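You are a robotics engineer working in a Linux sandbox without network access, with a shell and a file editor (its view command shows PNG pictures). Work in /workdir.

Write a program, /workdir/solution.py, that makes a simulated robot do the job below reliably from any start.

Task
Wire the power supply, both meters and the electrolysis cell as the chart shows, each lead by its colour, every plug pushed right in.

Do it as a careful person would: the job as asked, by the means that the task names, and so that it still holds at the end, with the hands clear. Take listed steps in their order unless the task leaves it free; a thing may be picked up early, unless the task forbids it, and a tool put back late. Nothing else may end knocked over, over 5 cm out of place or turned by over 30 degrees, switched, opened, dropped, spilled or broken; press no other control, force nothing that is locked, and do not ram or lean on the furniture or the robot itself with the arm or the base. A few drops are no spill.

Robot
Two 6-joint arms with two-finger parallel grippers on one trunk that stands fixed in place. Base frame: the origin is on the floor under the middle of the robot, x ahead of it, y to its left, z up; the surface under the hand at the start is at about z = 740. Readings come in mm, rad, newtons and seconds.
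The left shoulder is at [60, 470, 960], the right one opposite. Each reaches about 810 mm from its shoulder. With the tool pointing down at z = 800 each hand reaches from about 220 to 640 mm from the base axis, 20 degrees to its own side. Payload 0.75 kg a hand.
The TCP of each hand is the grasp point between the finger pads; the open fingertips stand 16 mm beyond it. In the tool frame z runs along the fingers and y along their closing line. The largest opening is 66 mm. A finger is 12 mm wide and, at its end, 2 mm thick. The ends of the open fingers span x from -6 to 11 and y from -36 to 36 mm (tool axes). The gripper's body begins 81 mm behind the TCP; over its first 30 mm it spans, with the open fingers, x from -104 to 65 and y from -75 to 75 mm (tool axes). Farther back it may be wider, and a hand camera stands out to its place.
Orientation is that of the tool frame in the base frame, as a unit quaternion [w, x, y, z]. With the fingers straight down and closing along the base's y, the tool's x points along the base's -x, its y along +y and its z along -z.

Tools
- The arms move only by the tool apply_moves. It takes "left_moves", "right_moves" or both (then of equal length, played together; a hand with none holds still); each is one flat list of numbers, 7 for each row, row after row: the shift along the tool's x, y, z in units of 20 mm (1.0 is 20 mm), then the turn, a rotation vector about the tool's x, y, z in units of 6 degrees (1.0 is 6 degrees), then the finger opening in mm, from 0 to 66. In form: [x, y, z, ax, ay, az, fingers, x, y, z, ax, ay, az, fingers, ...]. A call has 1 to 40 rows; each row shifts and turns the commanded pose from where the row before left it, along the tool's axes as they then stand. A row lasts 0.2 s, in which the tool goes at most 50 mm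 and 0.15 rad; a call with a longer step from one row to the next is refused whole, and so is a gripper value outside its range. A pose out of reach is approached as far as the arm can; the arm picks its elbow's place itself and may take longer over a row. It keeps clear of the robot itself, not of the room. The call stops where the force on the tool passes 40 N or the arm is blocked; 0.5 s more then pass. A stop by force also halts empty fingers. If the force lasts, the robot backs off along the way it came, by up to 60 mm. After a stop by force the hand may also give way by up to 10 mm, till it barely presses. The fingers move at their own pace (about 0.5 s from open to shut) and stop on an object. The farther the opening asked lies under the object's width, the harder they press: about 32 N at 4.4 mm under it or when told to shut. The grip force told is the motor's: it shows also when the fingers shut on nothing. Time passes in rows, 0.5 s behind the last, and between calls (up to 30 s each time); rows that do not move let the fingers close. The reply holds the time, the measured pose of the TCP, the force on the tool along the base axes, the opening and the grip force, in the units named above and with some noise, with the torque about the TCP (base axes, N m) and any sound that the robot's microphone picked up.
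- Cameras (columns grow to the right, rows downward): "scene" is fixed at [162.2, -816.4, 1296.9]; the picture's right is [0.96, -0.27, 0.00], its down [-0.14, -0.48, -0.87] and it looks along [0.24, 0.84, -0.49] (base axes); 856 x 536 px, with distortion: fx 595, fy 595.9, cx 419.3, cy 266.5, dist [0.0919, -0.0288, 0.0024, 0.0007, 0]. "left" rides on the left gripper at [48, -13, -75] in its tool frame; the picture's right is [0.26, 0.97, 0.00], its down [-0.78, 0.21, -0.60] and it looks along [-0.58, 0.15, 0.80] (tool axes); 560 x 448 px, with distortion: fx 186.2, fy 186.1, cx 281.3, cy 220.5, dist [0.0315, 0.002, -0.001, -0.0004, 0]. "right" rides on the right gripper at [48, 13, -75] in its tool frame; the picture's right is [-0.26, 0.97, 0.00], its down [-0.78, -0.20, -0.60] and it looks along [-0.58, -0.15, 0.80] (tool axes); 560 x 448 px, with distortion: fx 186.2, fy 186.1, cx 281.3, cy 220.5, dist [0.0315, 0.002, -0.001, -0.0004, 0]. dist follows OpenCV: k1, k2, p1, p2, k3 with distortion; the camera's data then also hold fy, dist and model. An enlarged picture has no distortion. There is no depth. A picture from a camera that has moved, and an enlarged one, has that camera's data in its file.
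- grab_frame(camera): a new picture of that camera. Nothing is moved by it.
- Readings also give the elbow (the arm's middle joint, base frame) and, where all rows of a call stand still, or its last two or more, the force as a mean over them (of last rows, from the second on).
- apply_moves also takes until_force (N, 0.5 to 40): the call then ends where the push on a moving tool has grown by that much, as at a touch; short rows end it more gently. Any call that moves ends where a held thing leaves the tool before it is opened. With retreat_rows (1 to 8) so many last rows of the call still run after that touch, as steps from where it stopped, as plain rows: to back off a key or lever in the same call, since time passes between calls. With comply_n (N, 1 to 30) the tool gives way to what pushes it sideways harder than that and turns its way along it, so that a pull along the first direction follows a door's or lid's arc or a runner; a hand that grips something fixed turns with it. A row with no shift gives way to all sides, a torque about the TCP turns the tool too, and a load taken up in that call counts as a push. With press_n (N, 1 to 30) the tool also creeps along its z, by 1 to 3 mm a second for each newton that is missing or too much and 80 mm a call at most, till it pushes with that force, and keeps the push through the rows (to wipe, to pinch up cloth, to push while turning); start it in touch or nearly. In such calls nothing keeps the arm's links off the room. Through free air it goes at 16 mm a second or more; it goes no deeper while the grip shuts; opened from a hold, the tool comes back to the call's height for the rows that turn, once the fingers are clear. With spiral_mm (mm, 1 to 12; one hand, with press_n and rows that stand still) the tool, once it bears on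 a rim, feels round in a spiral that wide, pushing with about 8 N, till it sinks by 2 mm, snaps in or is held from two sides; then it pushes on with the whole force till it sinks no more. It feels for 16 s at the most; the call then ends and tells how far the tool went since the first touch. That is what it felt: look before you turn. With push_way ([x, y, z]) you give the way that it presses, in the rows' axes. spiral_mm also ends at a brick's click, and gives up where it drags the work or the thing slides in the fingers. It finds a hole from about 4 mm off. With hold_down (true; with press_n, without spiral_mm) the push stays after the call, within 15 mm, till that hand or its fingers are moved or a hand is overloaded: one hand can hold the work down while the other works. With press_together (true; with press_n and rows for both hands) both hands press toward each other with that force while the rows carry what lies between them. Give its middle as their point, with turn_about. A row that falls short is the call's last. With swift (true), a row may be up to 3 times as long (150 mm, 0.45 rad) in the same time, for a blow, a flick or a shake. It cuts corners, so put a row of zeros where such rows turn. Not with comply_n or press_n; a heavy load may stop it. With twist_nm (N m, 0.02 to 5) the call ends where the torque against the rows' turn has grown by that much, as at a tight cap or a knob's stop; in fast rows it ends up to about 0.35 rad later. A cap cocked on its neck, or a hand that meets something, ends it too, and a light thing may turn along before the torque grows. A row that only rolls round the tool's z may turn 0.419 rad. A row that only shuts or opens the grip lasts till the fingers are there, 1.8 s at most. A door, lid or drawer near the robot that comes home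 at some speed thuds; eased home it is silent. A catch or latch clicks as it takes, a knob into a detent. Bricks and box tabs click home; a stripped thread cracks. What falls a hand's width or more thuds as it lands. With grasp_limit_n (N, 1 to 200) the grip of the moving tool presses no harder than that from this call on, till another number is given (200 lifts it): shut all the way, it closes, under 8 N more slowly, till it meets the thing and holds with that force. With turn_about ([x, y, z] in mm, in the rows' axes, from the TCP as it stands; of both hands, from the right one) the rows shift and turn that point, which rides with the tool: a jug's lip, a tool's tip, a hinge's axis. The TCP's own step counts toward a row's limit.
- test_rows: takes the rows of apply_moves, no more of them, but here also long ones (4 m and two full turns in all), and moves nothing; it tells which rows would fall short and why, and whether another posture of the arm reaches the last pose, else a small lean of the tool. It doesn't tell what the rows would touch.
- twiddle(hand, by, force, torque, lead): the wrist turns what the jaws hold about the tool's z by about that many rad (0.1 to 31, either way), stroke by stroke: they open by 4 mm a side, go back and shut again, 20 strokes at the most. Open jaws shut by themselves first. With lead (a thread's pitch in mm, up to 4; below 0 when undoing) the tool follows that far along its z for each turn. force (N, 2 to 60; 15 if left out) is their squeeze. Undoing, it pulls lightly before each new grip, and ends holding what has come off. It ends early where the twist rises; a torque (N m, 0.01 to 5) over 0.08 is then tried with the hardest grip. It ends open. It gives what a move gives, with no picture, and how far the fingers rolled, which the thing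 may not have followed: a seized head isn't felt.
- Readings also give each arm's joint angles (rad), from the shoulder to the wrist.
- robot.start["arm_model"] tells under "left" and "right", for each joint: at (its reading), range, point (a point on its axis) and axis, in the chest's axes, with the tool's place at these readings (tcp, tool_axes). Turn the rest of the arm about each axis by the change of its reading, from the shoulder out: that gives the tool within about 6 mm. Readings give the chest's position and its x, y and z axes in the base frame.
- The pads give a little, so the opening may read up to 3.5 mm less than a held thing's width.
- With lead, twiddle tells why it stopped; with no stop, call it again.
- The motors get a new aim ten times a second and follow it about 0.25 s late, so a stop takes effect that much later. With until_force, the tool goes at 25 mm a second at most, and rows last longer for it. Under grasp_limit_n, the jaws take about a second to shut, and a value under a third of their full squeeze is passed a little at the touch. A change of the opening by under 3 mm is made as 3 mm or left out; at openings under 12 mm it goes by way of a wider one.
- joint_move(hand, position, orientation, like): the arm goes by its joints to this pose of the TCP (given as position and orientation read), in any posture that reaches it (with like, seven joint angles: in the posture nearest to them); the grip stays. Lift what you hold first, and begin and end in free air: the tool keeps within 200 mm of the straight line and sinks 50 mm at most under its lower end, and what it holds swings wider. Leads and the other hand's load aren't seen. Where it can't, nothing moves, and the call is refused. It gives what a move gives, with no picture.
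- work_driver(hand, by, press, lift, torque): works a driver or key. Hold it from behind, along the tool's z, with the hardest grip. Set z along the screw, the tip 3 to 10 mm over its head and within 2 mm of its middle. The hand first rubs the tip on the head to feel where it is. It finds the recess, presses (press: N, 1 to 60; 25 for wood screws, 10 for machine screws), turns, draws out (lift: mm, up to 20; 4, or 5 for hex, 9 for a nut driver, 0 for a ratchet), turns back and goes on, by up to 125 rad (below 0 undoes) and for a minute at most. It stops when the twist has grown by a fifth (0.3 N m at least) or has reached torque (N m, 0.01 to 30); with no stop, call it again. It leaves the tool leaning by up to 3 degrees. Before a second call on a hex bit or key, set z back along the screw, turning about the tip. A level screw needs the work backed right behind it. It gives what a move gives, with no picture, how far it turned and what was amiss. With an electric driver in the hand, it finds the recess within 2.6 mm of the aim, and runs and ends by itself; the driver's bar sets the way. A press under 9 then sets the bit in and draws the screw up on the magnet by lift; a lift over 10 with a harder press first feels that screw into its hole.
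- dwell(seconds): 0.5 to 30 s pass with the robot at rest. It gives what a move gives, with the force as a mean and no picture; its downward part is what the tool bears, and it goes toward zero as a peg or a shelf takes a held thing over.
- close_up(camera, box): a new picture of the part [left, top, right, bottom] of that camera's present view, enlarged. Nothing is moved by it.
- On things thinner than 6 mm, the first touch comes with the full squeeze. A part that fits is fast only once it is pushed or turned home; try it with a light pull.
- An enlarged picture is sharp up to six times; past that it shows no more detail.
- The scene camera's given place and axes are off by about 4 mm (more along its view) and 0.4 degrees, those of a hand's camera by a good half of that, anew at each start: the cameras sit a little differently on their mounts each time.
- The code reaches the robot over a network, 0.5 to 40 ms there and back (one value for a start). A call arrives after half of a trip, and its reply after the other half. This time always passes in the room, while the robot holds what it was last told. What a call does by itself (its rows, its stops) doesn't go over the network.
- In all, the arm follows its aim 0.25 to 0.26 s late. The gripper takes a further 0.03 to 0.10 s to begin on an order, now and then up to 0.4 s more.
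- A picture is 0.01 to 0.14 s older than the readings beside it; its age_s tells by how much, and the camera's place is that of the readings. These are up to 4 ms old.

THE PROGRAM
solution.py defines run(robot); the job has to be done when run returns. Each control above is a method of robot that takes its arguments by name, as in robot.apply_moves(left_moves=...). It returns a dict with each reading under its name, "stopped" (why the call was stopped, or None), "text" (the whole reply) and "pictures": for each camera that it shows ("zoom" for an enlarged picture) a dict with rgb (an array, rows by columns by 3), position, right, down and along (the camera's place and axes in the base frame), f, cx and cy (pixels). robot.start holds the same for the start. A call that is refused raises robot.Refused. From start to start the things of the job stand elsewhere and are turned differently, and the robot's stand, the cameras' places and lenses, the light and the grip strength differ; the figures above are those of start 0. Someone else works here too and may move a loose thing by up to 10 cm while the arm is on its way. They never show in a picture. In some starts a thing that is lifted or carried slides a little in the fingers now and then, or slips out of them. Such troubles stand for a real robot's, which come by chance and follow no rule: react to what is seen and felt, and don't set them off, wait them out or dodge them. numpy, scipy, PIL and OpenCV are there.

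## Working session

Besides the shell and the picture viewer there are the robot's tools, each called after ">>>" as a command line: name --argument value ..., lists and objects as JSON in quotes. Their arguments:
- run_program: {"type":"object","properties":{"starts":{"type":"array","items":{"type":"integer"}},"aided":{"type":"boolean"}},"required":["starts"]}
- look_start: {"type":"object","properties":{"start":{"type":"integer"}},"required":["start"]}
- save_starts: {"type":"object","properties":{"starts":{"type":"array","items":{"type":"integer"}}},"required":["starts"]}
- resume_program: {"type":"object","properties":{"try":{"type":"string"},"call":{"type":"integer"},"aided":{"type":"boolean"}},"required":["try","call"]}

Start 0 reads:
clock: 0.0
left_position: [326.8, 134.5, 1048.6]
left_orientation: [-0.004, 0.003, 1.0, 0.006]
left_ft_force: [0.0, 0.5, 0.9]
left_wrist_torque: [-0.03, -0.02, 0.03]
left_gripper_width: 65.9
left_finger_force: 0.0
left_joint angles: [0.899, 0.25, 0.0, 1.279, 0.0, 1.628, 0.894]
left_elbow: [142.2, 367.0, 1236.1]
right_position: [315.2, -159.3, 1062.3]
right_orientation: [-0.004, -0.001, 1.0, -0.006]
right_ft_force: [0.2, 1.1, 1.1]
right_wrist_torque: [-0.03, 0.02, -0.01]
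right_gripper_width: 65.9
right_finger_force: 0.0
right_joint angles: [0.883, 0.157, 0.0, 1.365, 0.0, 1.637, 0.88]
right_elbow: [126.9, -388.1, 1247.1]
chest position: [-0.0, 0.2, 960.0]
chest axes: [[1.0, -0.0002, 0.0], [0.0002, 1.0, 0.0], [0.0, 0.0, 1.0]]
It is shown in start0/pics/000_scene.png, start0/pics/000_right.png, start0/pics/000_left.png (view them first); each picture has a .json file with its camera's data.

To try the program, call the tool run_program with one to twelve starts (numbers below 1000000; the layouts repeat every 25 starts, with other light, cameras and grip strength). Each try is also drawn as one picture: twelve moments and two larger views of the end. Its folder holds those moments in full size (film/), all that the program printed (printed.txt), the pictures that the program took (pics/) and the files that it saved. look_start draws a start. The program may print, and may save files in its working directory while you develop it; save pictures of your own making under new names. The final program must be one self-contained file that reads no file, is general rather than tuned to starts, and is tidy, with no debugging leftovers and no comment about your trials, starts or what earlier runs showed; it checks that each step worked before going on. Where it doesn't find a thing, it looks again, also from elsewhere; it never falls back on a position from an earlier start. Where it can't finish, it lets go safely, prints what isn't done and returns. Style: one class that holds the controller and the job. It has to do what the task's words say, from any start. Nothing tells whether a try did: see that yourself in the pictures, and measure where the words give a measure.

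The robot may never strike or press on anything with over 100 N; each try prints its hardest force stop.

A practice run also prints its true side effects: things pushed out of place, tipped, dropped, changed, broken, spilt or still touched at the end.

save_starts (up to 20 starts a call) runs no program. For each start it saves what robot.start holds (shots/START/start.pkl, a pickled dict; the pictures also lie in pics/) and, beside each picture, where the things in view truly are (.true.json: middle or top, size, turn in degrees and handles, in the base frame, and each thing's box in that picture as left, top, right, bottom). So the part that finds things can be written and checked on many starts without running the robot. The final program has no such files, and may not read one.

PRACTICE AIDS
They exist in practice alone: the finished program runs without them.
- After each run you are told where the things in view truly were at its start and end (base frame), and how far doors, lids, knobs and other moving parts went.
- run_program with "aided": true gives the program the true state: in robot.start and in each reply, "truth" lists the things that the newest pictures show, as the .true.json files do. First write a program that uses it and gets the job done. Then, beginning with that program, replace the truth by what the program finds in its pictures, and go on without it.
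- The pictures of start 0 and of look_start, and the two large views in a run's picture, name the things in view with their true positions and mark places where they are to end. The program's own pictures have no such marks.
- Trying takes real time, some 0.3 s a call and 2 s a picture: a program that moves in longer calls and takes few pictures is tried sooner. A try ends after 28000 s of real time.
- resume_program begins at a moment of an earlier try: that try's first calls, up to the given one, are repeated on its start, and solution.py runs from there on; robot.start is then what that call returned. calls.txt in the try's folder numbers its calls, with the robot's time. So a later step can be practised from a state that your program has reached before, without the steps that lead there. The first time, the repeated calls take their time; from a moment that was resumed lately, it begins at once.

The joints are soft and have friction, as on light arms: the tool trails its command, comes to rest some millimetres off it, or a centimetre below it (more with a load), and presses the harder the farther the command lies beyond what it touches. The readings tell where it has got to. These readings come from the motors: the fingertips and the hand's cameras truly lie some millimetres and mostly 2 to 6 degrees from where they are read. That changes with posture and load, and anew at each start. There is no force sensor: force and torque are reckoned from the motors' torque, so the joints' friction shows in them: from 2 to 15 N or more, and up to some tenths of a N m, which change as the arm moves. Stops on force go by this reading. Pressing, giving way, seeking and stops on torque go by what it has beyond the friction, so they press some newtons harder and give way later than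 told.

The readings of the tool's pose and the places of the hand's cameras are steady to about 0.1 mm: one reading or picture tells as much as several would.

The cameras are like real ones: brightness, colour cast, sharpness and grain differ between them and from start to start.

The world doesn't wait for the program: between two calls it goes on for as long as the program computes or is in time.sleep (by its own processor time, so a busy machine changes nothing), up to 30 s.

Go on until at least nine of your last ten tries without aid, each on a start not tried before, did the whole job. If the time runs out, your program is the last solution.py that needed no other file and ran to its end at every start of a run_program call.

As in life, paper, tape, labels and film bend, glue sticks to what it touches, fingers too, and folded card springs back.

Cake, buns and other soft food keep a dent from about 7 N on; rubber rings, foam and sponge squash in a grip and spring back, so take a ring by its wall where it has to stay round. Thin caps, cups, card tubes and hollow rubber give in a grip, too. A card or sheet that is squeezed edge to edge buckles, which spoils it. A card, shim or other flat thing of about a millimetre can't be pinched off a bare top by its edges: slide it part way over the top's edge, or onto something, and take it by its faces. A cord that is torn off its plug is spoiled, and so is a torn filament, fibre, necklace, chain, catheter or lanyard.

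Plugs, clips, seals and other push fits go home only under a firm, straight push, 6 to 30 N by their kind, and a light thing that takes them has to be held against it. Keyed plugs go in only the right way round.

```bash
cd /workdir; ls -laR . | head -50; cat start0/pics/*.json; nproc; free -g; python3 -V
```

```text
.:
total 16
drwxr-xr-x  4 agent agent 4096 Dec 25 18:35 .
drwxr-xr-x 22 root  root  4096 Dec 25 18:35 ..
drwxr-xr-x  2 agent agent 4096 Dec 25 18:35 pics
drwxr-xr-x  3 agent agent 4096 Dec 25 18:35 start0

./pics:
total 8
drwxr-xr-x 2 agent agent 4096 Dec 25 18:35 .
drwxr-xr-x 4 agent agent 4096 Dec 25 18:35 ..

./start0:
total 12
drwxr-xr-x 3 agent agent 4096 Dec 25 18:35 .
drwxr-xr-x 4 agent agent 4096 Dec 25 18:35 ..
drwxr-xr-x 2 agent agent 4096 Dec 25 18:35 pics

./start0/pics:
total 1336
drwxr-xr-x 2 agent agent   4096 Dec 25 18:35 .
drwxr-xr-x 3 agent agent   4096 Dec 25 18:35 ..
-rw-r--r-- 1 agent agent    273 Jan  1  1970 000_left.json
-rw-r--r-- 1 agent agent 408615 Jan  1  1970 000_left.png
-rw-r--r-- 1 agent agent    276 Jan  1  1970 000_right.json
-rw-r--r-- 1 agent agent 327403 Jan  1  1970 000_right.png
-rw-r--r-- 1 agent agent    275 Jan  1  1970 000_scene.json
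-rw-r--r-- 1 agent agent 609775 Jan  1  1970 000_scene.png
{"position": [279.9, 120.6, 1124.4], "right": [-0.2521, 0.9676, 0.0132], "down": [0.7816, 0.1956, 0.5924], "along": [0.5706, 0.1597, -0.8055], "f": 186.2, "cx": 281.3, "cy": 220.5, "fy": 186.1, "dist": [0.0315, 0.002, -0.001, -0.0004, 0], "model": "radial", "age_s": 0.034}{"position": [267.4, -145.2, 1137.3], "right": [0.2537, 0.9672, -0.0153], "down": [0.7814, -0.1956, 0.5926], "along": [0.5702, -0.1623, -0.8054], "f": 186.2, "cx": 281.3, "cy": 220.5, "fy": 186.1, "dist": [0.0315, 0.002, -0.001, -0.0004, 0], "model": "radial", "age_s": 0.042}{"position": [162.2, -816.4, 1296.9], "right": [0.9617, -0.2741, 0.0], "down": [-0.1354, -0.4752, -0.8694], "along": [0.2383, 0.8361, -0.4941], "f": 595.0, "cx": 419.3, "cy": 266.5, "fy": 595.9, "dist": [0.0919, -0.0288, 0.0024, 0.0007, 0], "model": "radial", "age_s": 0.113}2
               total        used        free      shared  buff/cache   available
Mem:               3           0           3           0           0           3
Swap:              0           0           0
Python 3.13.15
```

View /workdir/start0/pics/000_scene.png

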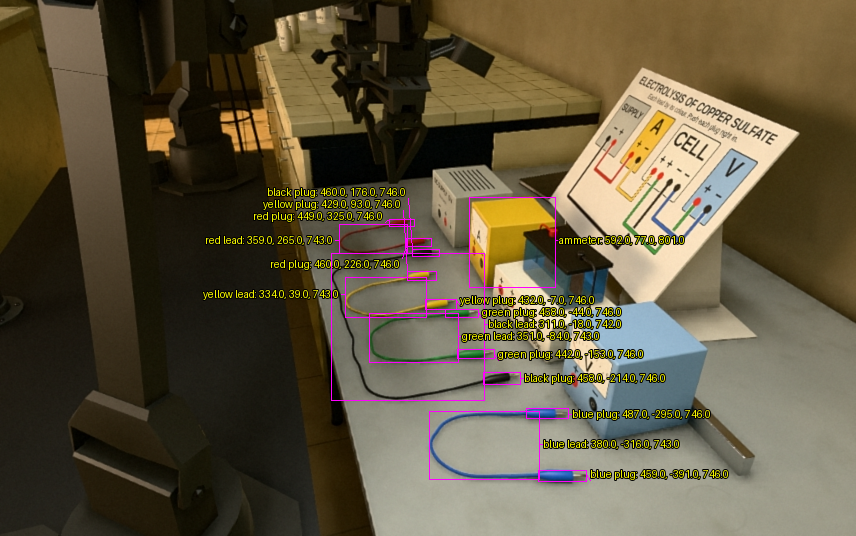

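View /workdir/start0/pics/000_right.png

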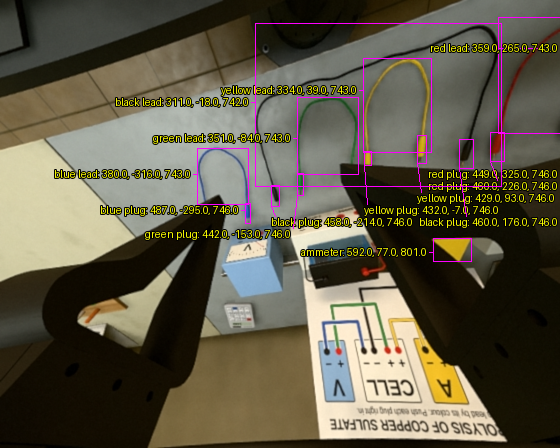

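View /workdir/start0/pics/000_left.png

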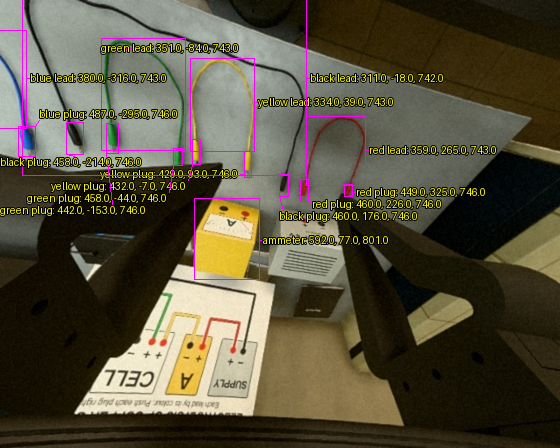

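>>> save_starts --starts '[0,1,2,3,4,5,6,7,8,9,10,11]'

```text
shots/0: start.pkl, pics/000_scene.true.json, pics/000_right.true.json, pics/000_left.true.json
shots/1: start.pkl, pics/000_scene.true.json, pics/000_right.true.json, pics/000_left.true.json
shots/2: start.pkl, pics/000_scene.true.json, pics/000_right.true.json, pics/000_left.true.json
shots/3: start.pkl, pics/000_scene.true.json, pics/000_right.true.json, pics/000_left.true.json
shots/4: start.pkl, pics/000_scene.true.json, pics/000_right.true.json, pics/000_left.true.json
shots/5: start.pkl, pics/000_scene.true.json, pics/000_right.true.json, pics/000_left.true.json
shots/6: start.pkl, pics/000_scene.true.json, pics/000_right.true.json, pics/000_left.true.json
shots/7: start.pkl, pics/000_scene.true.json, pics/000_right.true.json, pics/000_left.true.json
shots/8: start.pkl, pics/000_scene.true.json, pics/000_right.true.json, pics/000_left.true.json
shots/9: start.pkl, pics/000_scene.true.json, pics/000_right.true.json, pics/000_left.true.json
shots/10: start.pkl, pics/000_scene.true.json, pics/000_right.true.json, pics/000_left.true.json
shots/11: start.pkl, pics/000_scene.true.json, pics/000_right.true.json, pics/000_left.true.json
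```

```bash
cd /workdir; ls -R shots/0; cat shots/0/pics/000_scene.true.json; echo; cat shots/0/pics/000_left.true.json; echo; python3 -c "
import pickle
d=pickle.load(open('shots/0/start.pkl','rb'))
for k,v in d.items():
    if k=='pictures':
        for c,p in v.items(): print(c,{a:(b.shape if a=='rgb' else b) for a,b in p.items()})
    else: print(k,':',v)
"; pip list 2>/dev/null
```

```text
shots/0:
pics
start.pkl

shots/0/pics:
000_left.json
000_left.png
000_left.true.json
000_right.json
000_right.png
000_right.true.json
000_scene.json
000_scene.png
000_scene.true.json
{"time_s": 0.0, "things": [{"name": "red lead", "centre": [359.0, 265.0, 743.0], "corners": [[435.0, 223.0, 746.0], [424.0, 322.0, 746.0], [317.0, 295.0, 742.0], [321.0, 228.0, 742.0]], "top_z": 746.0, "box": [339, 224, 407, 253]}, {"name": "red plug", "centre": [449.0, 325.0, 746.0], "size": [12.0, 12.0, 54.0], "yaw": -84.0, "tilt": 90, "foot_top_z": [740.0, 752.0], "box": [389, 219, 414, 226]}, {"name": "red plug", "centre": [460.0, 226.0, 746.0], "size": [12.0, 12.0, 54.0], "yaw": -84.0, "tilt": 90, "foot_top_z": [740.0, 752.0], "box": [406, 238, 431, 246]}, {"name": "yellow lead", "centre": [334.0, 39.0, 743.0], "corners": [[407.0, -8.0, 746.0], [404.0, 92.0, 746.0], [288.0, 66.0, 742.0], [299.0, 5.0, 742.0]], "top_z": 746.0, "box": [345, 277, 426, 317]}, {"name": "yellow plug", "centre": [429.0, 93.0, 746.0], "size": [12.0, 12.0, 54.0], "yaw": -88.0, "tilt": 90, "foot_top_z": [740.0, 752.0], "box": [407, 271, 436, 280]}, {"name": "yellow plug", "centre": [432.0, -7.0, 746.0], "size": [12.0, 12.0, 54.0], "yaw": -88.0, "tilt": 90, "foot_top_z": [740.0, 752.0], "box": [425, 299, 456, 309]}, {"name": "black lead", "centre": [311.0, -18.0, 742.0], "corners": [[433.0, -214.0, 746.0], [435.0, 176.0, 746.0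], [280.0, 159.0, 742.0], [281.0, -198.0, 742.0]], "top_z": 746.0, "box": [331, 253, 484, 400]}, {"name": "black plug", "centre": [460.0, 176.0, 746.0], "size": [12.0, 12.0, 54.0], "yaw": -90.0, "tilt": 90, "foot_top_z": [740.0, 752.0], "box": [412, 249, 439, 256]}, {"name": "black plug", "centre": [458.0, -214.0, 746.0], "size": [12.0, 12.0, 54.0], "yaw": -90.0, "tilt": 90, "foot_top_z": [740.0, 752.0], "box": [483, 372, 520, 384]}, {"name": "green lead", "centre": [351.0, -84.0, 743.0], "corners": [[434.0, -41.0, 746.0], [313.0, -46.0, 742.0], [301.0, -114.0, 742.0], [417.0, -149.0, 746.0]], "top_z": 746.0, "box": [369, 313, 458, 362]}, {"name": "green plug", "centre": [458.0, -44.0, 746.0], "size": [12.0, 12.0, 54.0], "yaw": -99.0, "tilt": 90, "foot_top_z": [740.0, 752.0], "box": [445, 309, 478, 317]}, {"name": "green plug", "centre": [442.0, -153.0, 746.0], "size": [12.0, 12.0, 54.0], "yaw": -99.0, "tilt": 90, "foot_top_z": [740.0, 752.0], "box": [457, 349, 494, 358]}, {"name": "blue lead", "centre": [380.0, -316.0, 743.0], "corners": [[463.0, -288.0, 746.0], [354.0, -273.0, 742.0], [331.0, -335.0, 742.0], [435.0, -384.0, 746.0]], "top_z": 746.0, "box": [429, 411, 539, 479]}, {"name": "blue plug", "centre": [487.0, -295.0, 746.0], "size": [12.0, 12.0, 54.0], "yaw": -106.0, "tilt": 90, "foot_top_z": [740.0, 752.0], "box": [526, 408, 568, 418]}, {"name": "blue plug", "centre": [459.0, -391.0, 746.0], "size": [12.0, 12.0, 54.0], "yaw": -106.0, "tilt": 90, "foot_top_z": [740.0, 752.0], "box": [538, 470, 586, 481]}, {"name": "ammeter", "centre": [592.0, 77.0, 801.0], "size": [110.0, 120.0, 122.0], "yaw": -94.0, "tilt": 0, "foot_top_z": [740.0, 862.0], "box": [469, 197, 555, 287]}]}
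{"time_s": 0.0, "things": [{"name": "red lead", "centre": [359.0, 265.0, 743.0], "corners": [[435.0, 223.0, 746.0], [424.0, 322.0, 746.0], [317.0, 295.0, 742.0], [321.0, 228.0, 742.0]], "top_z": 746.0, "box": [306, 116, 365, 185]}, {"name": "red plug", "centre": [449.0, 325.0, 746.0], "size": [12.0, 12.0, 54.0], "yaw": -84.0, "tilt": 90, "foot_top_z": [740.0, 752.0], "box": [344, 184, 352, 196]}, {"name": "red plug", "centre": [460.0, 226.0, 746.0], "size": [12.0, 12.0, 54.0], "yaw": -84.0, "tilt": 90, "foot_top_z": [740.0, 752.0], "box": [300, 179, 308, 201]}, {"name": "yellow lead", "centre": [334.0, 39.0, 743.0], "corners": [[407.0, -8.0, 746.0], [404.0, 92.0, 746.0], [288.0, 66.0, 742.0], [299.0, 5.0, 742.0]], "top_z": 746.0, "box": [190, 58, 254, 151]}, {"name": "yellow plug", "centre": [429.0, 93.0, 746.0], "size": [12.0, 12.0, 54.0], "yaw": -88.0, "tilt": 90, "foot_top_z": [740.0, 752.0], "box": [244, 151, 251, 177]}, {"name": "yellow plug", "centre": [432.0, -7.0, 746.0], "size": [12.0, 12.0, 54.0], "yaw": -88.0, "tilt": 90, "foot_top_z": [740.0, 752.0], "box": [192, 139, 200, 164]}, {"name": "black lead", "centre": [311.0, -18.0, 742.0], "corners": [[433.0, -214.0, 746.0], [435.0, 176.0, 746.0], [280.0, 159.0, 742.0], [281.0, -198.0, 742.0]], "top_z": 746.0, "box": [22, -18, 306, 175]}, {"name": "black plug", "centre": [460.0, 176.0, 746.0], "size": [12.0, 12.0, 54.0], "yaw": -90.0, "tilt": 90, "foot_top_z": [740.0, 752.0], "box": [279, 174, 288, 196]}, {"name": "black plug", "centre": [458.0, -214.0, 746.0], "size": [12.0, 12.0, 54.0], "yaw": -90.0, "tilt": 90, "foot_top_z": [740.0, 752.0], "box": [66, 122, 83, 154]}, {"name": "green lead", "centre": [351.0, -84.0, 743.0], "corners": [[434.0, -41.0, 746.0], [313.0, -46.0, 742.0], [301.0, -114.0, 742.0], [417.0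, -149.0, 746.0]], "top_z": 746.0, "box": [101, 38, 185, 150]}, {"name": "green plug", "centre": [458.0, -44.0, 746.0], "size": [12.0, 12.0, 54.0], "yaw": -99.0, "tilt": 90, "foot_top_z": [740.0, 752.0], "box": [173, 148, 182, 165]}, {"name": "green plug", "centre": [442.0, -153.0, 746.0], "size": [12.0, 12.0, 54.0], "yaw": -99.0, "tilt": 90, "foot_top_z": [740.0, 752.0], "box": [106, 123, 118, 153]}, {"name": "blue lead", "centre": [380.0, -316.0, 743.0], "corners": [[463.0, -288.0, 746.0], [354.0, -273.0, 742.0], [331.0, -335.0, 742.0], [435.0, -384.0, 746.0]], "top_z": 746.0, "box": [-26, 30, 26, 128]}, {"name": "blue plug", "centre": [487.0, -295.0, 746.0], "size": [12.0, 12.0, 54.0], "yaw": -106.0, "tilt": 90, "foot_top_z": [740.0, 752.0], "box": [18, 126, 35, 156]}, {"name": "blue plug", "centre": [459.0, -391.0, 746.0], "size": [12.0, 12.0, 54.0], "yaw": -106.0, "tilt": 90, "foot_top_z": [740.0, 752.0]}, {"name": "ammeter", "centre": [592.0, 77.0, 801.0], "size": [110.0, 120.0, 122.0], "yaw": -94.0, "tilt": 0, "foot_top_z": [740.0, 862.0], "box": [194, 198, 259, 279]}]}
stopped : None
text : clock: 0.0
left_position: [326.8, 134.5, 1048.6]
left_orientation: [-0.004, 0.003, 1.0, 0.006]
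left_ft_force: [0.0, 0.5, 0.9]
left_wrist_torque: [-0.03, -0.02, 0.03]
left_gripper_width: 65.9
left_finger_force: 0.0
left_joint angles: [0.899, 0.25, 0.0, 1.279, 0.0, 1.628, 0.894]
left_elbow: [142.2, 367.0, 1236.1]
right_position: [315.2, -159.3, 1062.3]
right_orientation: [-0.004, -0.001, 1.0, -0.006]
right_ft_force: [0.2, 1.1, 1.1]
right_wrist_torque: [-0.03, 0.02, -0.01]
right_gripper_width: 65.9
right_finger_force: 0.0
right_joint angles: [0.883, 0.157, 0.0, 1.365, 0.0, 1.637, 0.88]
right_elbow: [126.9, -388.1, 1247.1]
chest position: [-0.0, 0.2, 960.0]
chest axes: [[1.0, -0.0002, 0.0], [0.0002, 1.0, 0.0], [0.0, 0.0, 1.0]]
clock : 0.0
left_position : [326.8, 134.5, 1048.6]
left_orientation : [-0.004, 0.003, 1.0, 0.006]
left_ft_force : [0.0, 0.5, 0.9]
left_wrist_torque : [-0.03, -0.02, 0.03]
left_gripper_width : 65.9
left_finger_force : 0.0
left_joint angles : [0.899, 0.25, 0.0, 1.279, 0.0, 1.628, 0.894]
left_elbow : [142.2, 367.0, 1236.1]
right_position : [315.2, -159.3, 1062.3]
right_orientation : [-0.004, -0.001, 1.0, -0.006]
right_ft_force : [0.2, 1.1, 1.1]
right_wrist_torque : [-0.03, 0.02, -0.01]
right_gripper_width : 65.9
right_finger_force : 0.0
right_joint angles : [0.883, 0.157, 0.0, 1.365, 0.0, 1.637, 0.88]
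right_elbow : [126.9, -388.1, 1247.1]
chest position : [-0.0, 0.2, 960.0]
chest axes : [[1.0, -0.0002, 0.0], [0.0002, 1.0, 0.0], [0.0, 0.0, 1.0]]
scene {'position': array([ 162.2, -816.4, 1296.9]), 'right': array([ 0.9617, -0.2741,  0.    ]), 'down': array([-0.1354, -0.4752, -0.8694]), 'along': array([ 0.2383,  0.8361, -0.4941]), 'f': 595.0, 'cx': 419.3, 'cy': 266.5, 'fy': 595.9, 'dist': array([ 0.0919, -0.0288,  0.0024,  0.0007,  0.    ]), 'model': 'radial', 'age_s': 0.113, 'rgb': (536, 856, 3)}
right {'position': array([ 267.4, -145.2, 1137.3]), 'right': array([ 0.2537,  0.9672, -0.0153]), 'down': array([ 0.7814, -0.1956,  0.5926]), 'along': array([ 0.5702, -0.1623, -0.8054]), 'f': 186.2, 'cx': 281.3, 'cy': 220.5, 'fy': 186.1, 'dist': array([ 0.0315,  0.002 , -0.001 , -0.0004,  0.    ]), 'model': 'radial', 'age_s': 0.042, 'rgb': (448, 560, 3)}
left {'position': array([ 279.9,  120.6, 1124.4]), 'right': array([-0.2521,  0.9676,  0.0132]), 'down': array([0.7816, 0.1956, 0.5924]), 'along': array([ 0.5706,  0.1597, -0.8055]), 'f': 186.2, 'cx': 281.3, 'cy': 220.5, 'fy': 186.1, 'dist': array([ 0.0315,  0.002 , -0.001 , -0.0004,  0.    ]), 'model': 'radial', 'age_s': 0.034, 'rgb': (448, 560, 3)}
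arm_model : {'left': {'at': [0.89919, 0.24941, 0.0, 1.2802, 0.0, 1.62787, 0.89431], 'range': [[-3.05433, 3.05433], [-1.81514, 1.22173], [0.0, 0.0], [0.03491, 3.10669], [-3.05433, 3.05433], [-1.8326, 2.19911], [-3.05433, 3.05433]], 'point': [[60.0, 470.0, -48.1], [60.0, 470.0, 0.0], [60.0, 470.0, 0.0], [142.0, 366.9, 276.0], [266.3, 210.4, 284.3], [328.5, 132.2, 288.4], [327.4, 133.5, 183.7]], 'axis': [[0.0, 0.0, -1.0], [0.7829, 0.6222, 0.0], [0.0, 0.0, 0.0], [0.7829, 0.6222, 0.0], [-0.6217, 0.7822, -0.0413], [0.7829, 0.6222, 0.0], [0.0098, -0.0124, 0.9999]], 'slides': [False, False, False, False, False, False, False], 'tcp': [326.6, 134.7, 88.7], 'tool_axes': [[-1.0, 0.0042, 0.0091], [0.0043, 0.9999, 0.0124], [-0.009, 0.0124, -0.9999]]}, 'right': {'at': [0.88331, 0.15656, 0.0, 1.36415, 0.0, 1.63677, 0.88], 'range': [[-3.05433, 3.05433], [-1.81514, 1.22173], [0.0, 0.0], [0.03491, 3.10669], [-3.05433, 3.05433], [-1.8326, 2.19911], [-3.05433, 3.05433]], 'point': [[60.0, -470.0, -48.0], [60.0, -470.0, 0.0], [60.0, -470.0, 0.0], [127.0, -388.4, 287.0], [253.8, -234.0, 297.0], [317.2, -156.8, 302.0], [316.1, -158.1, 197.3]], 'axis': [[0.0, 0.0, 1.0], [-0.7728, 0.6347, 0.0], [0.0, 0.0, 0.0], [-0.7728, 0.6347, 0.0], [0.6339, 0.7718, 0.05], [-0.7728, 0.6347, -0.0001], [-0.0101, -0.0124, -0.9999]], 'slides': [False, False, False, False, False, False, False], 'tcp': [315.2, -159.3, 102.3], 'tool_axes': [[-1.0, -0.0025, 0.0093], [-0.0026, 0.9999, -0.0123], [-0.0093, -0.0124, -0.9999]]}}
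```

>>> save_starts --starts '[12,13,14,15,16,17,18,19,20,21,22,23,24]'

```text
shots/12: start.pkl, pics/000_scene.true.json, pics/000_right.true.json, pics/000_left.true.json
shots/13: start.pkl, pics/000_scene.true.json, pics/000_right.true.json, pics/000_left.true.json
shots/14: start.pkl, pics/000_scene.true.json, pics/000_right.true.json, pics/000_left.true.json
shots/15: start.pkl, pics/000_scene.true.json, pics/000_right.true.json, pics/000_left.true.json
shots/16: start.pkl, pics/000_scene.true.json, pics/000_right.true.json, pics/000_left.true.json
shots/17: start.pkl, pics/000_scene.true.json, pics/000_right.true.json, pics/000_left.true.json
shots/18: start.pkl, pics/000_scene.true.json, pics/000_right.true.json, pics/000_left.true.json
shots/19: start.pkl, pics/000_scene.true.json, pics/000_right.true.json, pics/000_left.true.json
shots/20: start.pkl, pics/000_scene.true.json, pics/000_right.true.json, pics/000_left.true.json
shots/21: start.pkl, pics/000_scene.true.json, pics/000_right.true.json, pics/000_left.true.json
shots/22: start.pkl, pics/000_scene.true.json, pics/000_right.true.json, pics/000_left.true.json
shots/23: start.pkl, pics/000_scene.true.json, pics/000_right.true.json, pics/000_left.true.json
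shots/24: start.pkl, pics/000_scene.true.json, pics/000_right.true.json, pics/000_left.true.json
```

```bash
cd /workdir; mkdir -p v; python3 -c "
import pickle,cv2,numpy as np
for g in range(2):
  ims=[]
  for s in range(g*6,g*6+6):
    d=pickle.load(open(f'shots/{s}/start.pkl','rb'))
    p=d['pictures']['scene']
    print(s,p['position'],p['along'],p['f'],p['rgb'].shape, d['left_position'],d['right_position'],d['chest position'],d['chest axes'][0])
    im=cv2.resize(p['rgb'],(856,536));cv2.putText(im,str(s),(10,30),0,1,(255,255,255),2)
    ims.append(im)
  m=np.vstack([np.hstack(ims[i:i+2]) for i in (0,2,4)])
  cv2.imwrite(f'v/m{g}.png',m[...,::-1])
"
```

```text
0 [ 162.2 -816.4 1296.9] [ 0.2383  0.8361 -0.4941] 595.0 (536, 856, 3) [326.8, 134.5, 1048.6] [315.2, -159.3, 1062.3] [-0.0, 0.2, 960.0] [1.0, -0.0002, 0.0]
1 [  32.5  786.7 1141.1] [ 0.5373 -0.7881 -0.3002] 641.3 (536, 856, 3) [272.4, 96.6, 1068.3] [303.1, -181.3, 1117.6] [-0.0, 0.0, 960.0] [1.0, -0.0002, 0.0]
2 [ -47.5 -286.5 1666. ] [ 0.4104  0.4368 -0.8005] 666.2 (536, 856, 3) [350.9, 226.2, 1030.5] [344.2, -73.8, 1035.1] [0.0, -0.0, 960.0] [1.0, 0.0, 0.0]
3 [ 110.3  727.4 1360. ] [ 0.2738 -0.779  -0.5641] 537.7 (536, 856, 3) [327.9, 130.3, 999.8] [275.1, -86.7, 1057.7] [-0.0, 0.1, 960.1] [1.0, -0.0002, 0.0]
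4 [ 129.9 -862.  1076.4] [ 0.3916  0.8943 -0.2167] 669.0 (536, 856, 3) [335.0, 110.6, 999.2] [374.5, -183.3, 999.9] [-0.0, -0.0, 960.0] [1.0, -0.0002, 0.0]
5 [ 105.6 -805.1 1129.4] [ 0.437   0.8492 -0.2964] 619.2 (536, 856, 3) [356.5, 217.7, 1056.9] [340.0, -90.9, 1035.2] [-0.2, 0.0, 960.0] [1.0, -0.0002, 0.0]
6 [ 205.1  309.3 1792.8] [ 0.1486 -0.267  -0.9522] 499.3 (536, 856, 3) [370.1, 192.8, 999.6] [337.2, -101.6, 998.9] [-0.2, -0.2, 959.9] [1.0, 0.0, 0.0]
7 [ 191.1 -733.3 1520.1] [ 0.2348  0.637  -0.7343] 609.4 (536, 856, 3) [340.6, 91.0, 1031.5] [382.1, -308.1, 1104.5] [-0.0, -0.1, 960.0] [1.0, -0.0002, 0.0]
8 [ 181.9 -680.  1409.8] [ 0.26   0.742 -0.618] 595.0 (536, 856, 3) [295.2, 195.7, 1120.0] [345.9, -64.6, 998.6] [-0.0, -0.0, 960.0] [1.0, 0.0, 0.0]
9 [  82.2 -829.4 1208.5] [ 0.4301  0.8196 -0.3785] 626.0 (536, 856, 3) [266.8, 112.0, 1070.1] [306.8, -175.3, 1070.6] [-0.1, 0.1, 960.1] [1.0, -0.0002, 0.0]
10 [ 244.1  851.9 1132.5] [ 0.2067 -0.9262 -0.3152] 591.0 (536, 856, 3) [338.5, 98.4, 1022.5] [312.2, -164.5, 1067.1] [0.1, 0.1, 959.9] [1.0, -0.0002, 0.0]
11 [ 188.5 -680.1 1224.9] [ 0.2843  0.8572 -0.4294] 584.0 (536, 856, 3) [308.6, 172.6, 1097.6] [328.6, -128.0, 999.4] [0.2, 0.1, 960.0] [1.0, -0.0002, 0.0]
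```

View /workdir/v/m0.png

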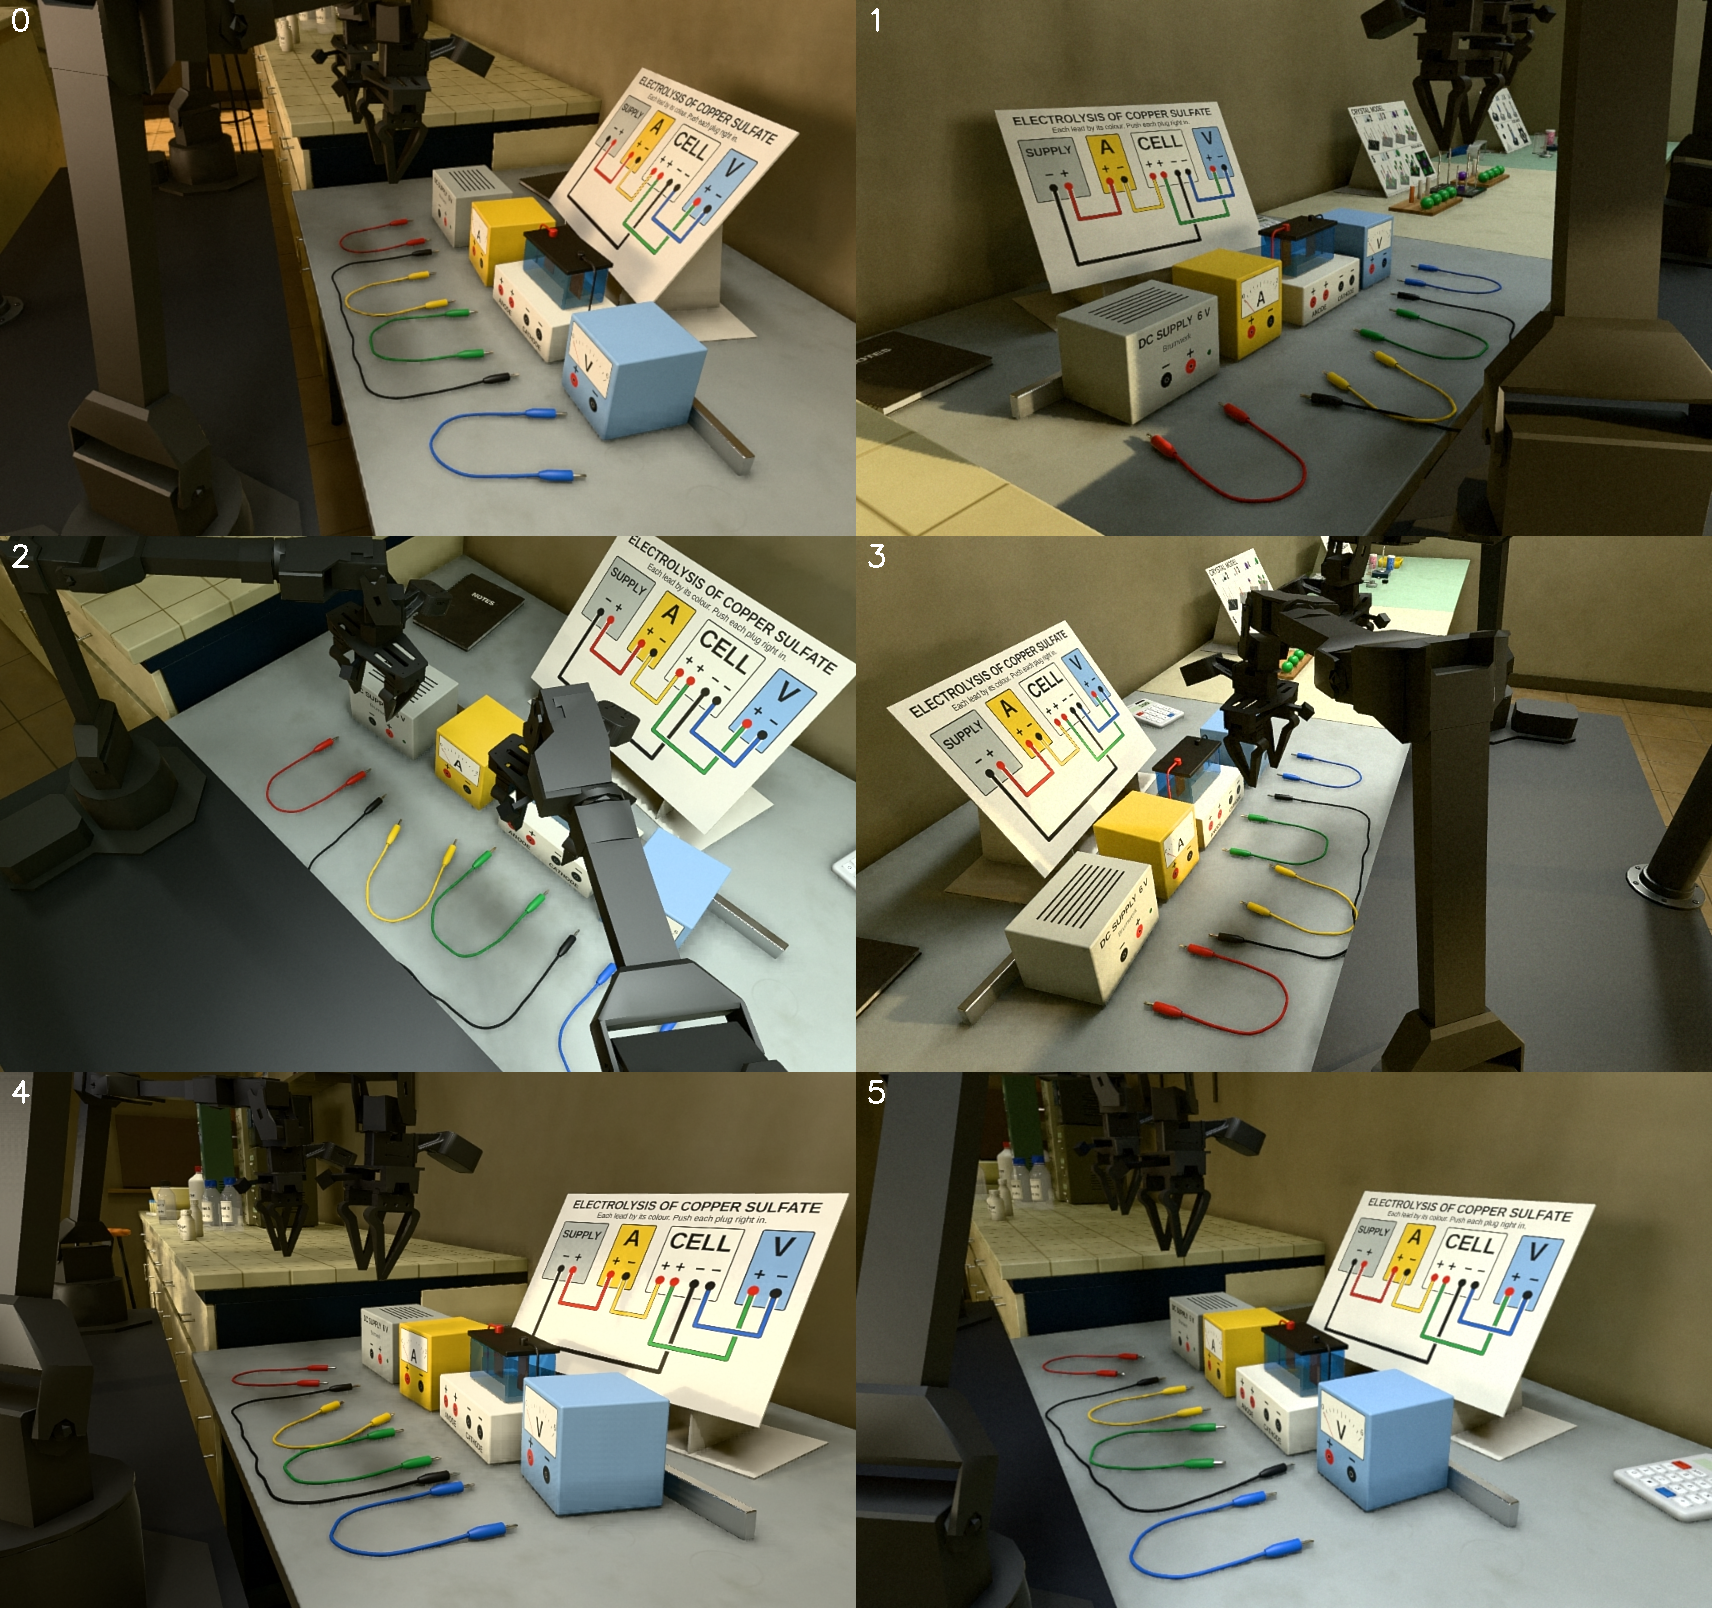

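View /workdir/v/m1.png

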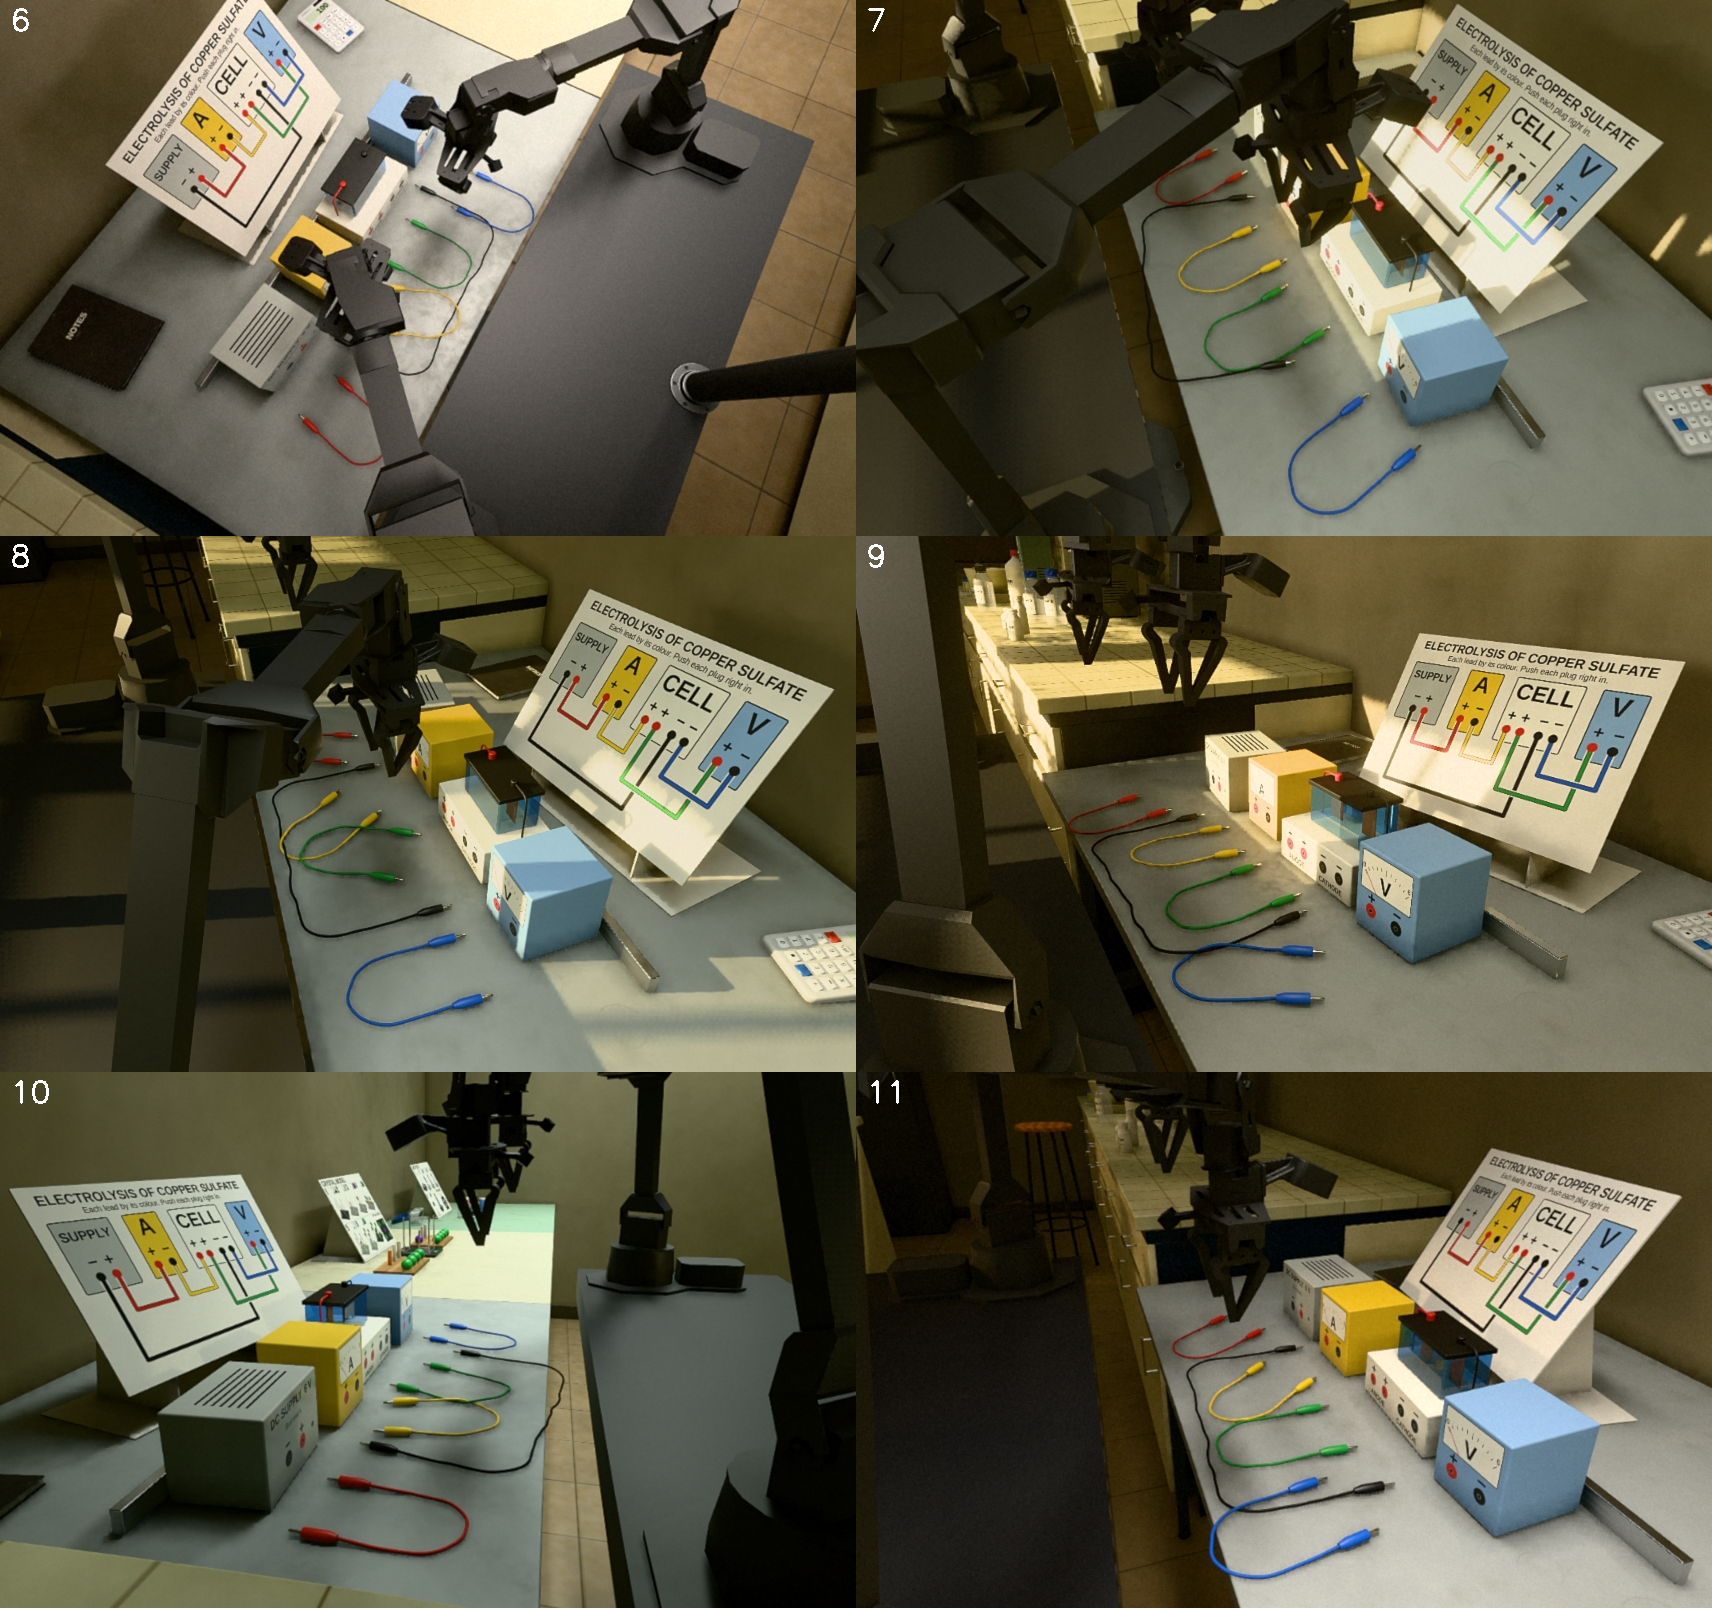

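```bash
cd /workdir; python3 -c "
import pickle,cv2,numpy as np,json
ims=[]
for s in range(12,25):
    d=pickle.load(open(f'shots/{s}/start.pkl','rb'))
    p=d['pictures']['scene']
    im=cv2.resize(p['rgb'],(570,357),interpolation=cv2.INTER_AREA);cv2.putText(im,str(s),(10,30),0,1,(255,255,255),2)
    ims.append(im)
m=np.vstack([np.hstack(ims[i:i+3]) for i in (0,3,6,9)])
cv2.imwrite(f'v/m2.png',m[...,::-1])
for s in range(25):
    T={}
    for c in ('scene','left','right'):
        for t in json.load(open(f'shots/{s}/pics/000_{c}.true.json'))['things']:
            T[(t['name'],tuple(t['centre']))]=t
    print(s,' '.join(f\"{k[0].split()[0][:3]}({k[1][0]:.0f},{k[1][1]:.0f},{k[1][2]:.0f},{t['yaw']+90:.0f})\" for k,t in T.items() if 'yaw' in t))
"
```

```text
0 red(449,325,746,6) red(460,226,746,6) yel(429,93,746,2) yel(432,-7,746,2) bla(460,176,746,0) bla(458,-214,746,0) gre(458,-44,746,-9) gre(442,-153,746,-9) blu(487,-295,746,-16) blu(459,-391,746,-16) amm(592,77,801,-4)
1 red(478,355,746,-13) red(455,258,746,-13) yel(394,119,746,-23) yel(370,26,746,-23) bla(383,174,746,13) bla(447,-225,746,7) gre(424,-37,746,-5) gre(414,-147,746,-5) blu(466,-302,746,8) blu(480,-401,746,8) amm(595,87,801,0)
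2 red(389,429,746,-4) red(382,329,746,-4) yel(350,198,746,23) yel(390,106,746,23) bla(365,263,746,6) bla(407,-125,746,6) gre(423,61,746,1) gre(426,-49,746,1) blu(415,-191,746,2) blu(418,-290,746,2) amm(544,187,801,0)
3 red(393,359,746,1) red(395,259,746,1) yel(345,153,746,-9) yel(333,54,746,-12) bla(363,224,746,8) bla(411,-163,746,7) gre(427,34,746,4) gre(435,-76,746,4) blu(421,-247,746,-1) blu(419,-347,746,-1) amm(543,125,801,-2)
4 red(444,324,746,-24) red(403,233,746,-24) yel(399,97,746,31) yel(451,12,746,31) bla(447,185,746,-1) bla(441,-205,746,-1) gre(434,-46,746,3) gre(439,-156,746,3) blu(442,-238,746,-3) blu(437,-338,746,-3) ele(585,-104,814,-7)
5 red(396,367,746,-37) red(336,287,746,-37) yel(419,152,746,-5) yel(410,53,746,-5) bla(391,216,746,7) bla(439,-171,746,7) gre(407,-12,746,-24) gre(363,-113,746,-24) blu(384,-219,746,-5) blu(375,-318,746,-5) ele(535,-47,814,-3)
6 red(390,410,746,-11) red(371,312,746,-11) yel(350,182,746,25) yel(386,90,746,23) bla(423,241,746,2) bla(436,-149,746,2) gre(410,45,746,2) gre(413,-65,746,2) blu(339,-142,746,2) blu(341,-243,746,1) amm(542,129,801,-2)
7 red(430,292,746,20) red(465,199,746,20) yel(429,43,746,11) yel(449,-55,746,11) bla(453,134,746,-10) bla(383,-248,746,-10) gre(429,-113,746,16) gre(460,-219,746,16) blu(463,-349,746,18) blu(494,-444,746,18) amm(580,38,801,3)
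8 red(391,395,746,-26) red(347,305,746,-26) yel(314,194,746,37) yel(367,110,746,34) bla(406,266,746,-1) bla(399,-124,746,-1) gre(413,54,746,-34) gre(352,-37,746,-34) blu(396,-180,746,-2) blu(392,-280,746,-2) ele(545,-3,814,0)
9 red(365,332,746,17) red(394,236,746,17) yel(457,119,746,-7) yel(444,19,746,-7) bla(439,188,746,2) bla(441,-192,746,8) gre(445,-40,746,6) gre(457,-150,746,6) blu(418,-267,746,-34) blu(371,-340,746,-28) vol(579,-285,801,4)
10 red(465,370,746,-2) red(461,270,746,-2) yel(443,136,746,10) yel(456,39,746,16) bla(450,183,746,-9) bla(387,-201,746,-9) gre(464,-16,746,-16) gre(429,-120,746,-16) blu(460,-269,746,-15) blu(435,-366,746,-15) amm(580,78,801,-1)
11 red(423,380,746,32) red(475,295,746,32) yel(437,162,746,35) yel(497,84,746,32) bla(514,213,746,-3) bla(486,-176,746,-3) gre(480,12,746,-1) gre(475,-94,746,-4) blu(411,-145,746,7) blu(432,-245,746,10) vol(631,-227,801,4)
12 red(470,327,746,-29) red(422,239,746,-29) yel(404,108,746,35) yel(461,26,746,35) bla(466,159,746,-13) bla(377,-220,746,-14) gre(415,-47,746,10) gre(435,-156,746,10) blu(466,-197,746,-1) blu(465,-297,746,-1) amm(580,94,801,0)
13 red(401,407,746,-1) red(399,307,746,-1) yel(393,179,746,15) yel(402,99,746,26) bla(435,260,746,3) bla(454,-129,746,3) gre(460,34,746,-12) gre(437,-73,746,-12) blu(404,-181,746,23) blu(443,-274,746,23) ele(592,-9,814,-1)
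14 red(436,332,746,12) red(456,234,746,12) yel(442,88,746,15) yel(468,-8,746,15) bla(414,177,746,4) bla(441,-212,746,4) gre(450,-73,746,1) gre(452,-183,746,1) blu(460,-273,746,4) blu(466,-373,746,4) vol(587,-283,801,-9)
15 red(402,457,746,-18) red(371,362,746,-18) yel(390,255,746,-6) yel(379,156,746,-8) bla(441,316,746,1) bla(444,-74,746,0) gre(443,80,746,-22) gre(402,-22,746,-22) blu(459,-152,746,-20) blu(425,-246,746,-20) pow(584,407,796,3)
16 red(413,316,746,2) red(417,216,746,2) yel(397,90,746,0) yel(396,-10,746,0) bla(412,128,746,-2) bla(400,-262,746,-2) gre(391,-52,746,5) gre(401,-162,746,5) blu(398,-311,746,-4) blu(391,-411,746,-4) vol(534,-350,801,-6)
17 red(473,515,746,-21) red(438,421,746,-21) yel(448,253,746,-35) yel(390,172,746,-36) bla(468,339,746,-1) bla(464,-51,746,-1) gre(462,206,746,-2) gre(459,96,746,-1) blu(467,-104,746,3) blu(473,-204,746,3) amm(574,242,801,-1)
18 red(353,304,746,26) red(402,228,746,28) yel(446,138,746,-15) yel(420,42,746,-15) bla(410,170,746,-3) bla(432,-216,746,1) gre(467,-62,746,-2) gre(463,-172,746,-2) blu(488,-297,746,-7) blu(475,-397,746,-7) amm(583,92,801,3)
19 red(444,366,746,1) red(446,266,746,1) yel(413,65,746,-13) yel(390,-32,746,-14) bla(418,208,746,5) bla(416,-177,746,-5) gre(472,-5,746,-1) gre(471,-115,746,-1) blu(433,-253,746,17) blu(462,-349,746,17) amm(595,137,801,0)
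20 red(398,266,746,1) red(393,163,746,-5) yel(477,147,746,-22) yel(439,54,746,-22) bla(461,223,746,-2) bla(447,-167,746,-2) gre(454,-22,746,9) gre(470,-131,746,9) blu(350,-141,746,4) blu(364,-237,746,4) pow(591,309,796,0)
21 red(443,493,746,10) red(460,395,746,10) yel(346,202,746,17) yel(380,112,746,17) bla(442,335,746,-2) bla(431,-55,746,-2) gre(481,198,746,1) gre(483,88,746,1) blu(407,-105,746,-25) blu(365,-196,746,-25) pow(587,419,796,1)
22 red(381,385,746,19) red(413,290,746,19) yel(423,165,746,1) yel(426,65,746,2) bla(401,226,746,-3) bla(383,-164,746,-3) gre(401,20,746,-11) gre(380,-88,746,-11) blu(376,-233,746,23) blu(416,-324,746,23) vol(527,-226,801,5)
23 red(331,211,746,3) red(331,109,746,1) yel(409,87,746,8) yel(424,-12,746,8) bla(408,192,746,-1) bla(399,-198,746,-1) gre(419,-58,746,0) gre(419,-168,746,0) blu(399,-256,746,-6) blu(389,-355,746,-6) vol(540,-296,801,4)
24 red(399,306,746,6) red(409,207,746,6) yel(417,76,746,3) yel(422,-24,746,3) bla(366,139,746,6) bla(406,-249,746,6) gre(401,-94,746,2) gre(406,-204,746,2) blu(394,-292,746,-11) blu(376,-390,746,-11) amm(537,26,801,-1)
```

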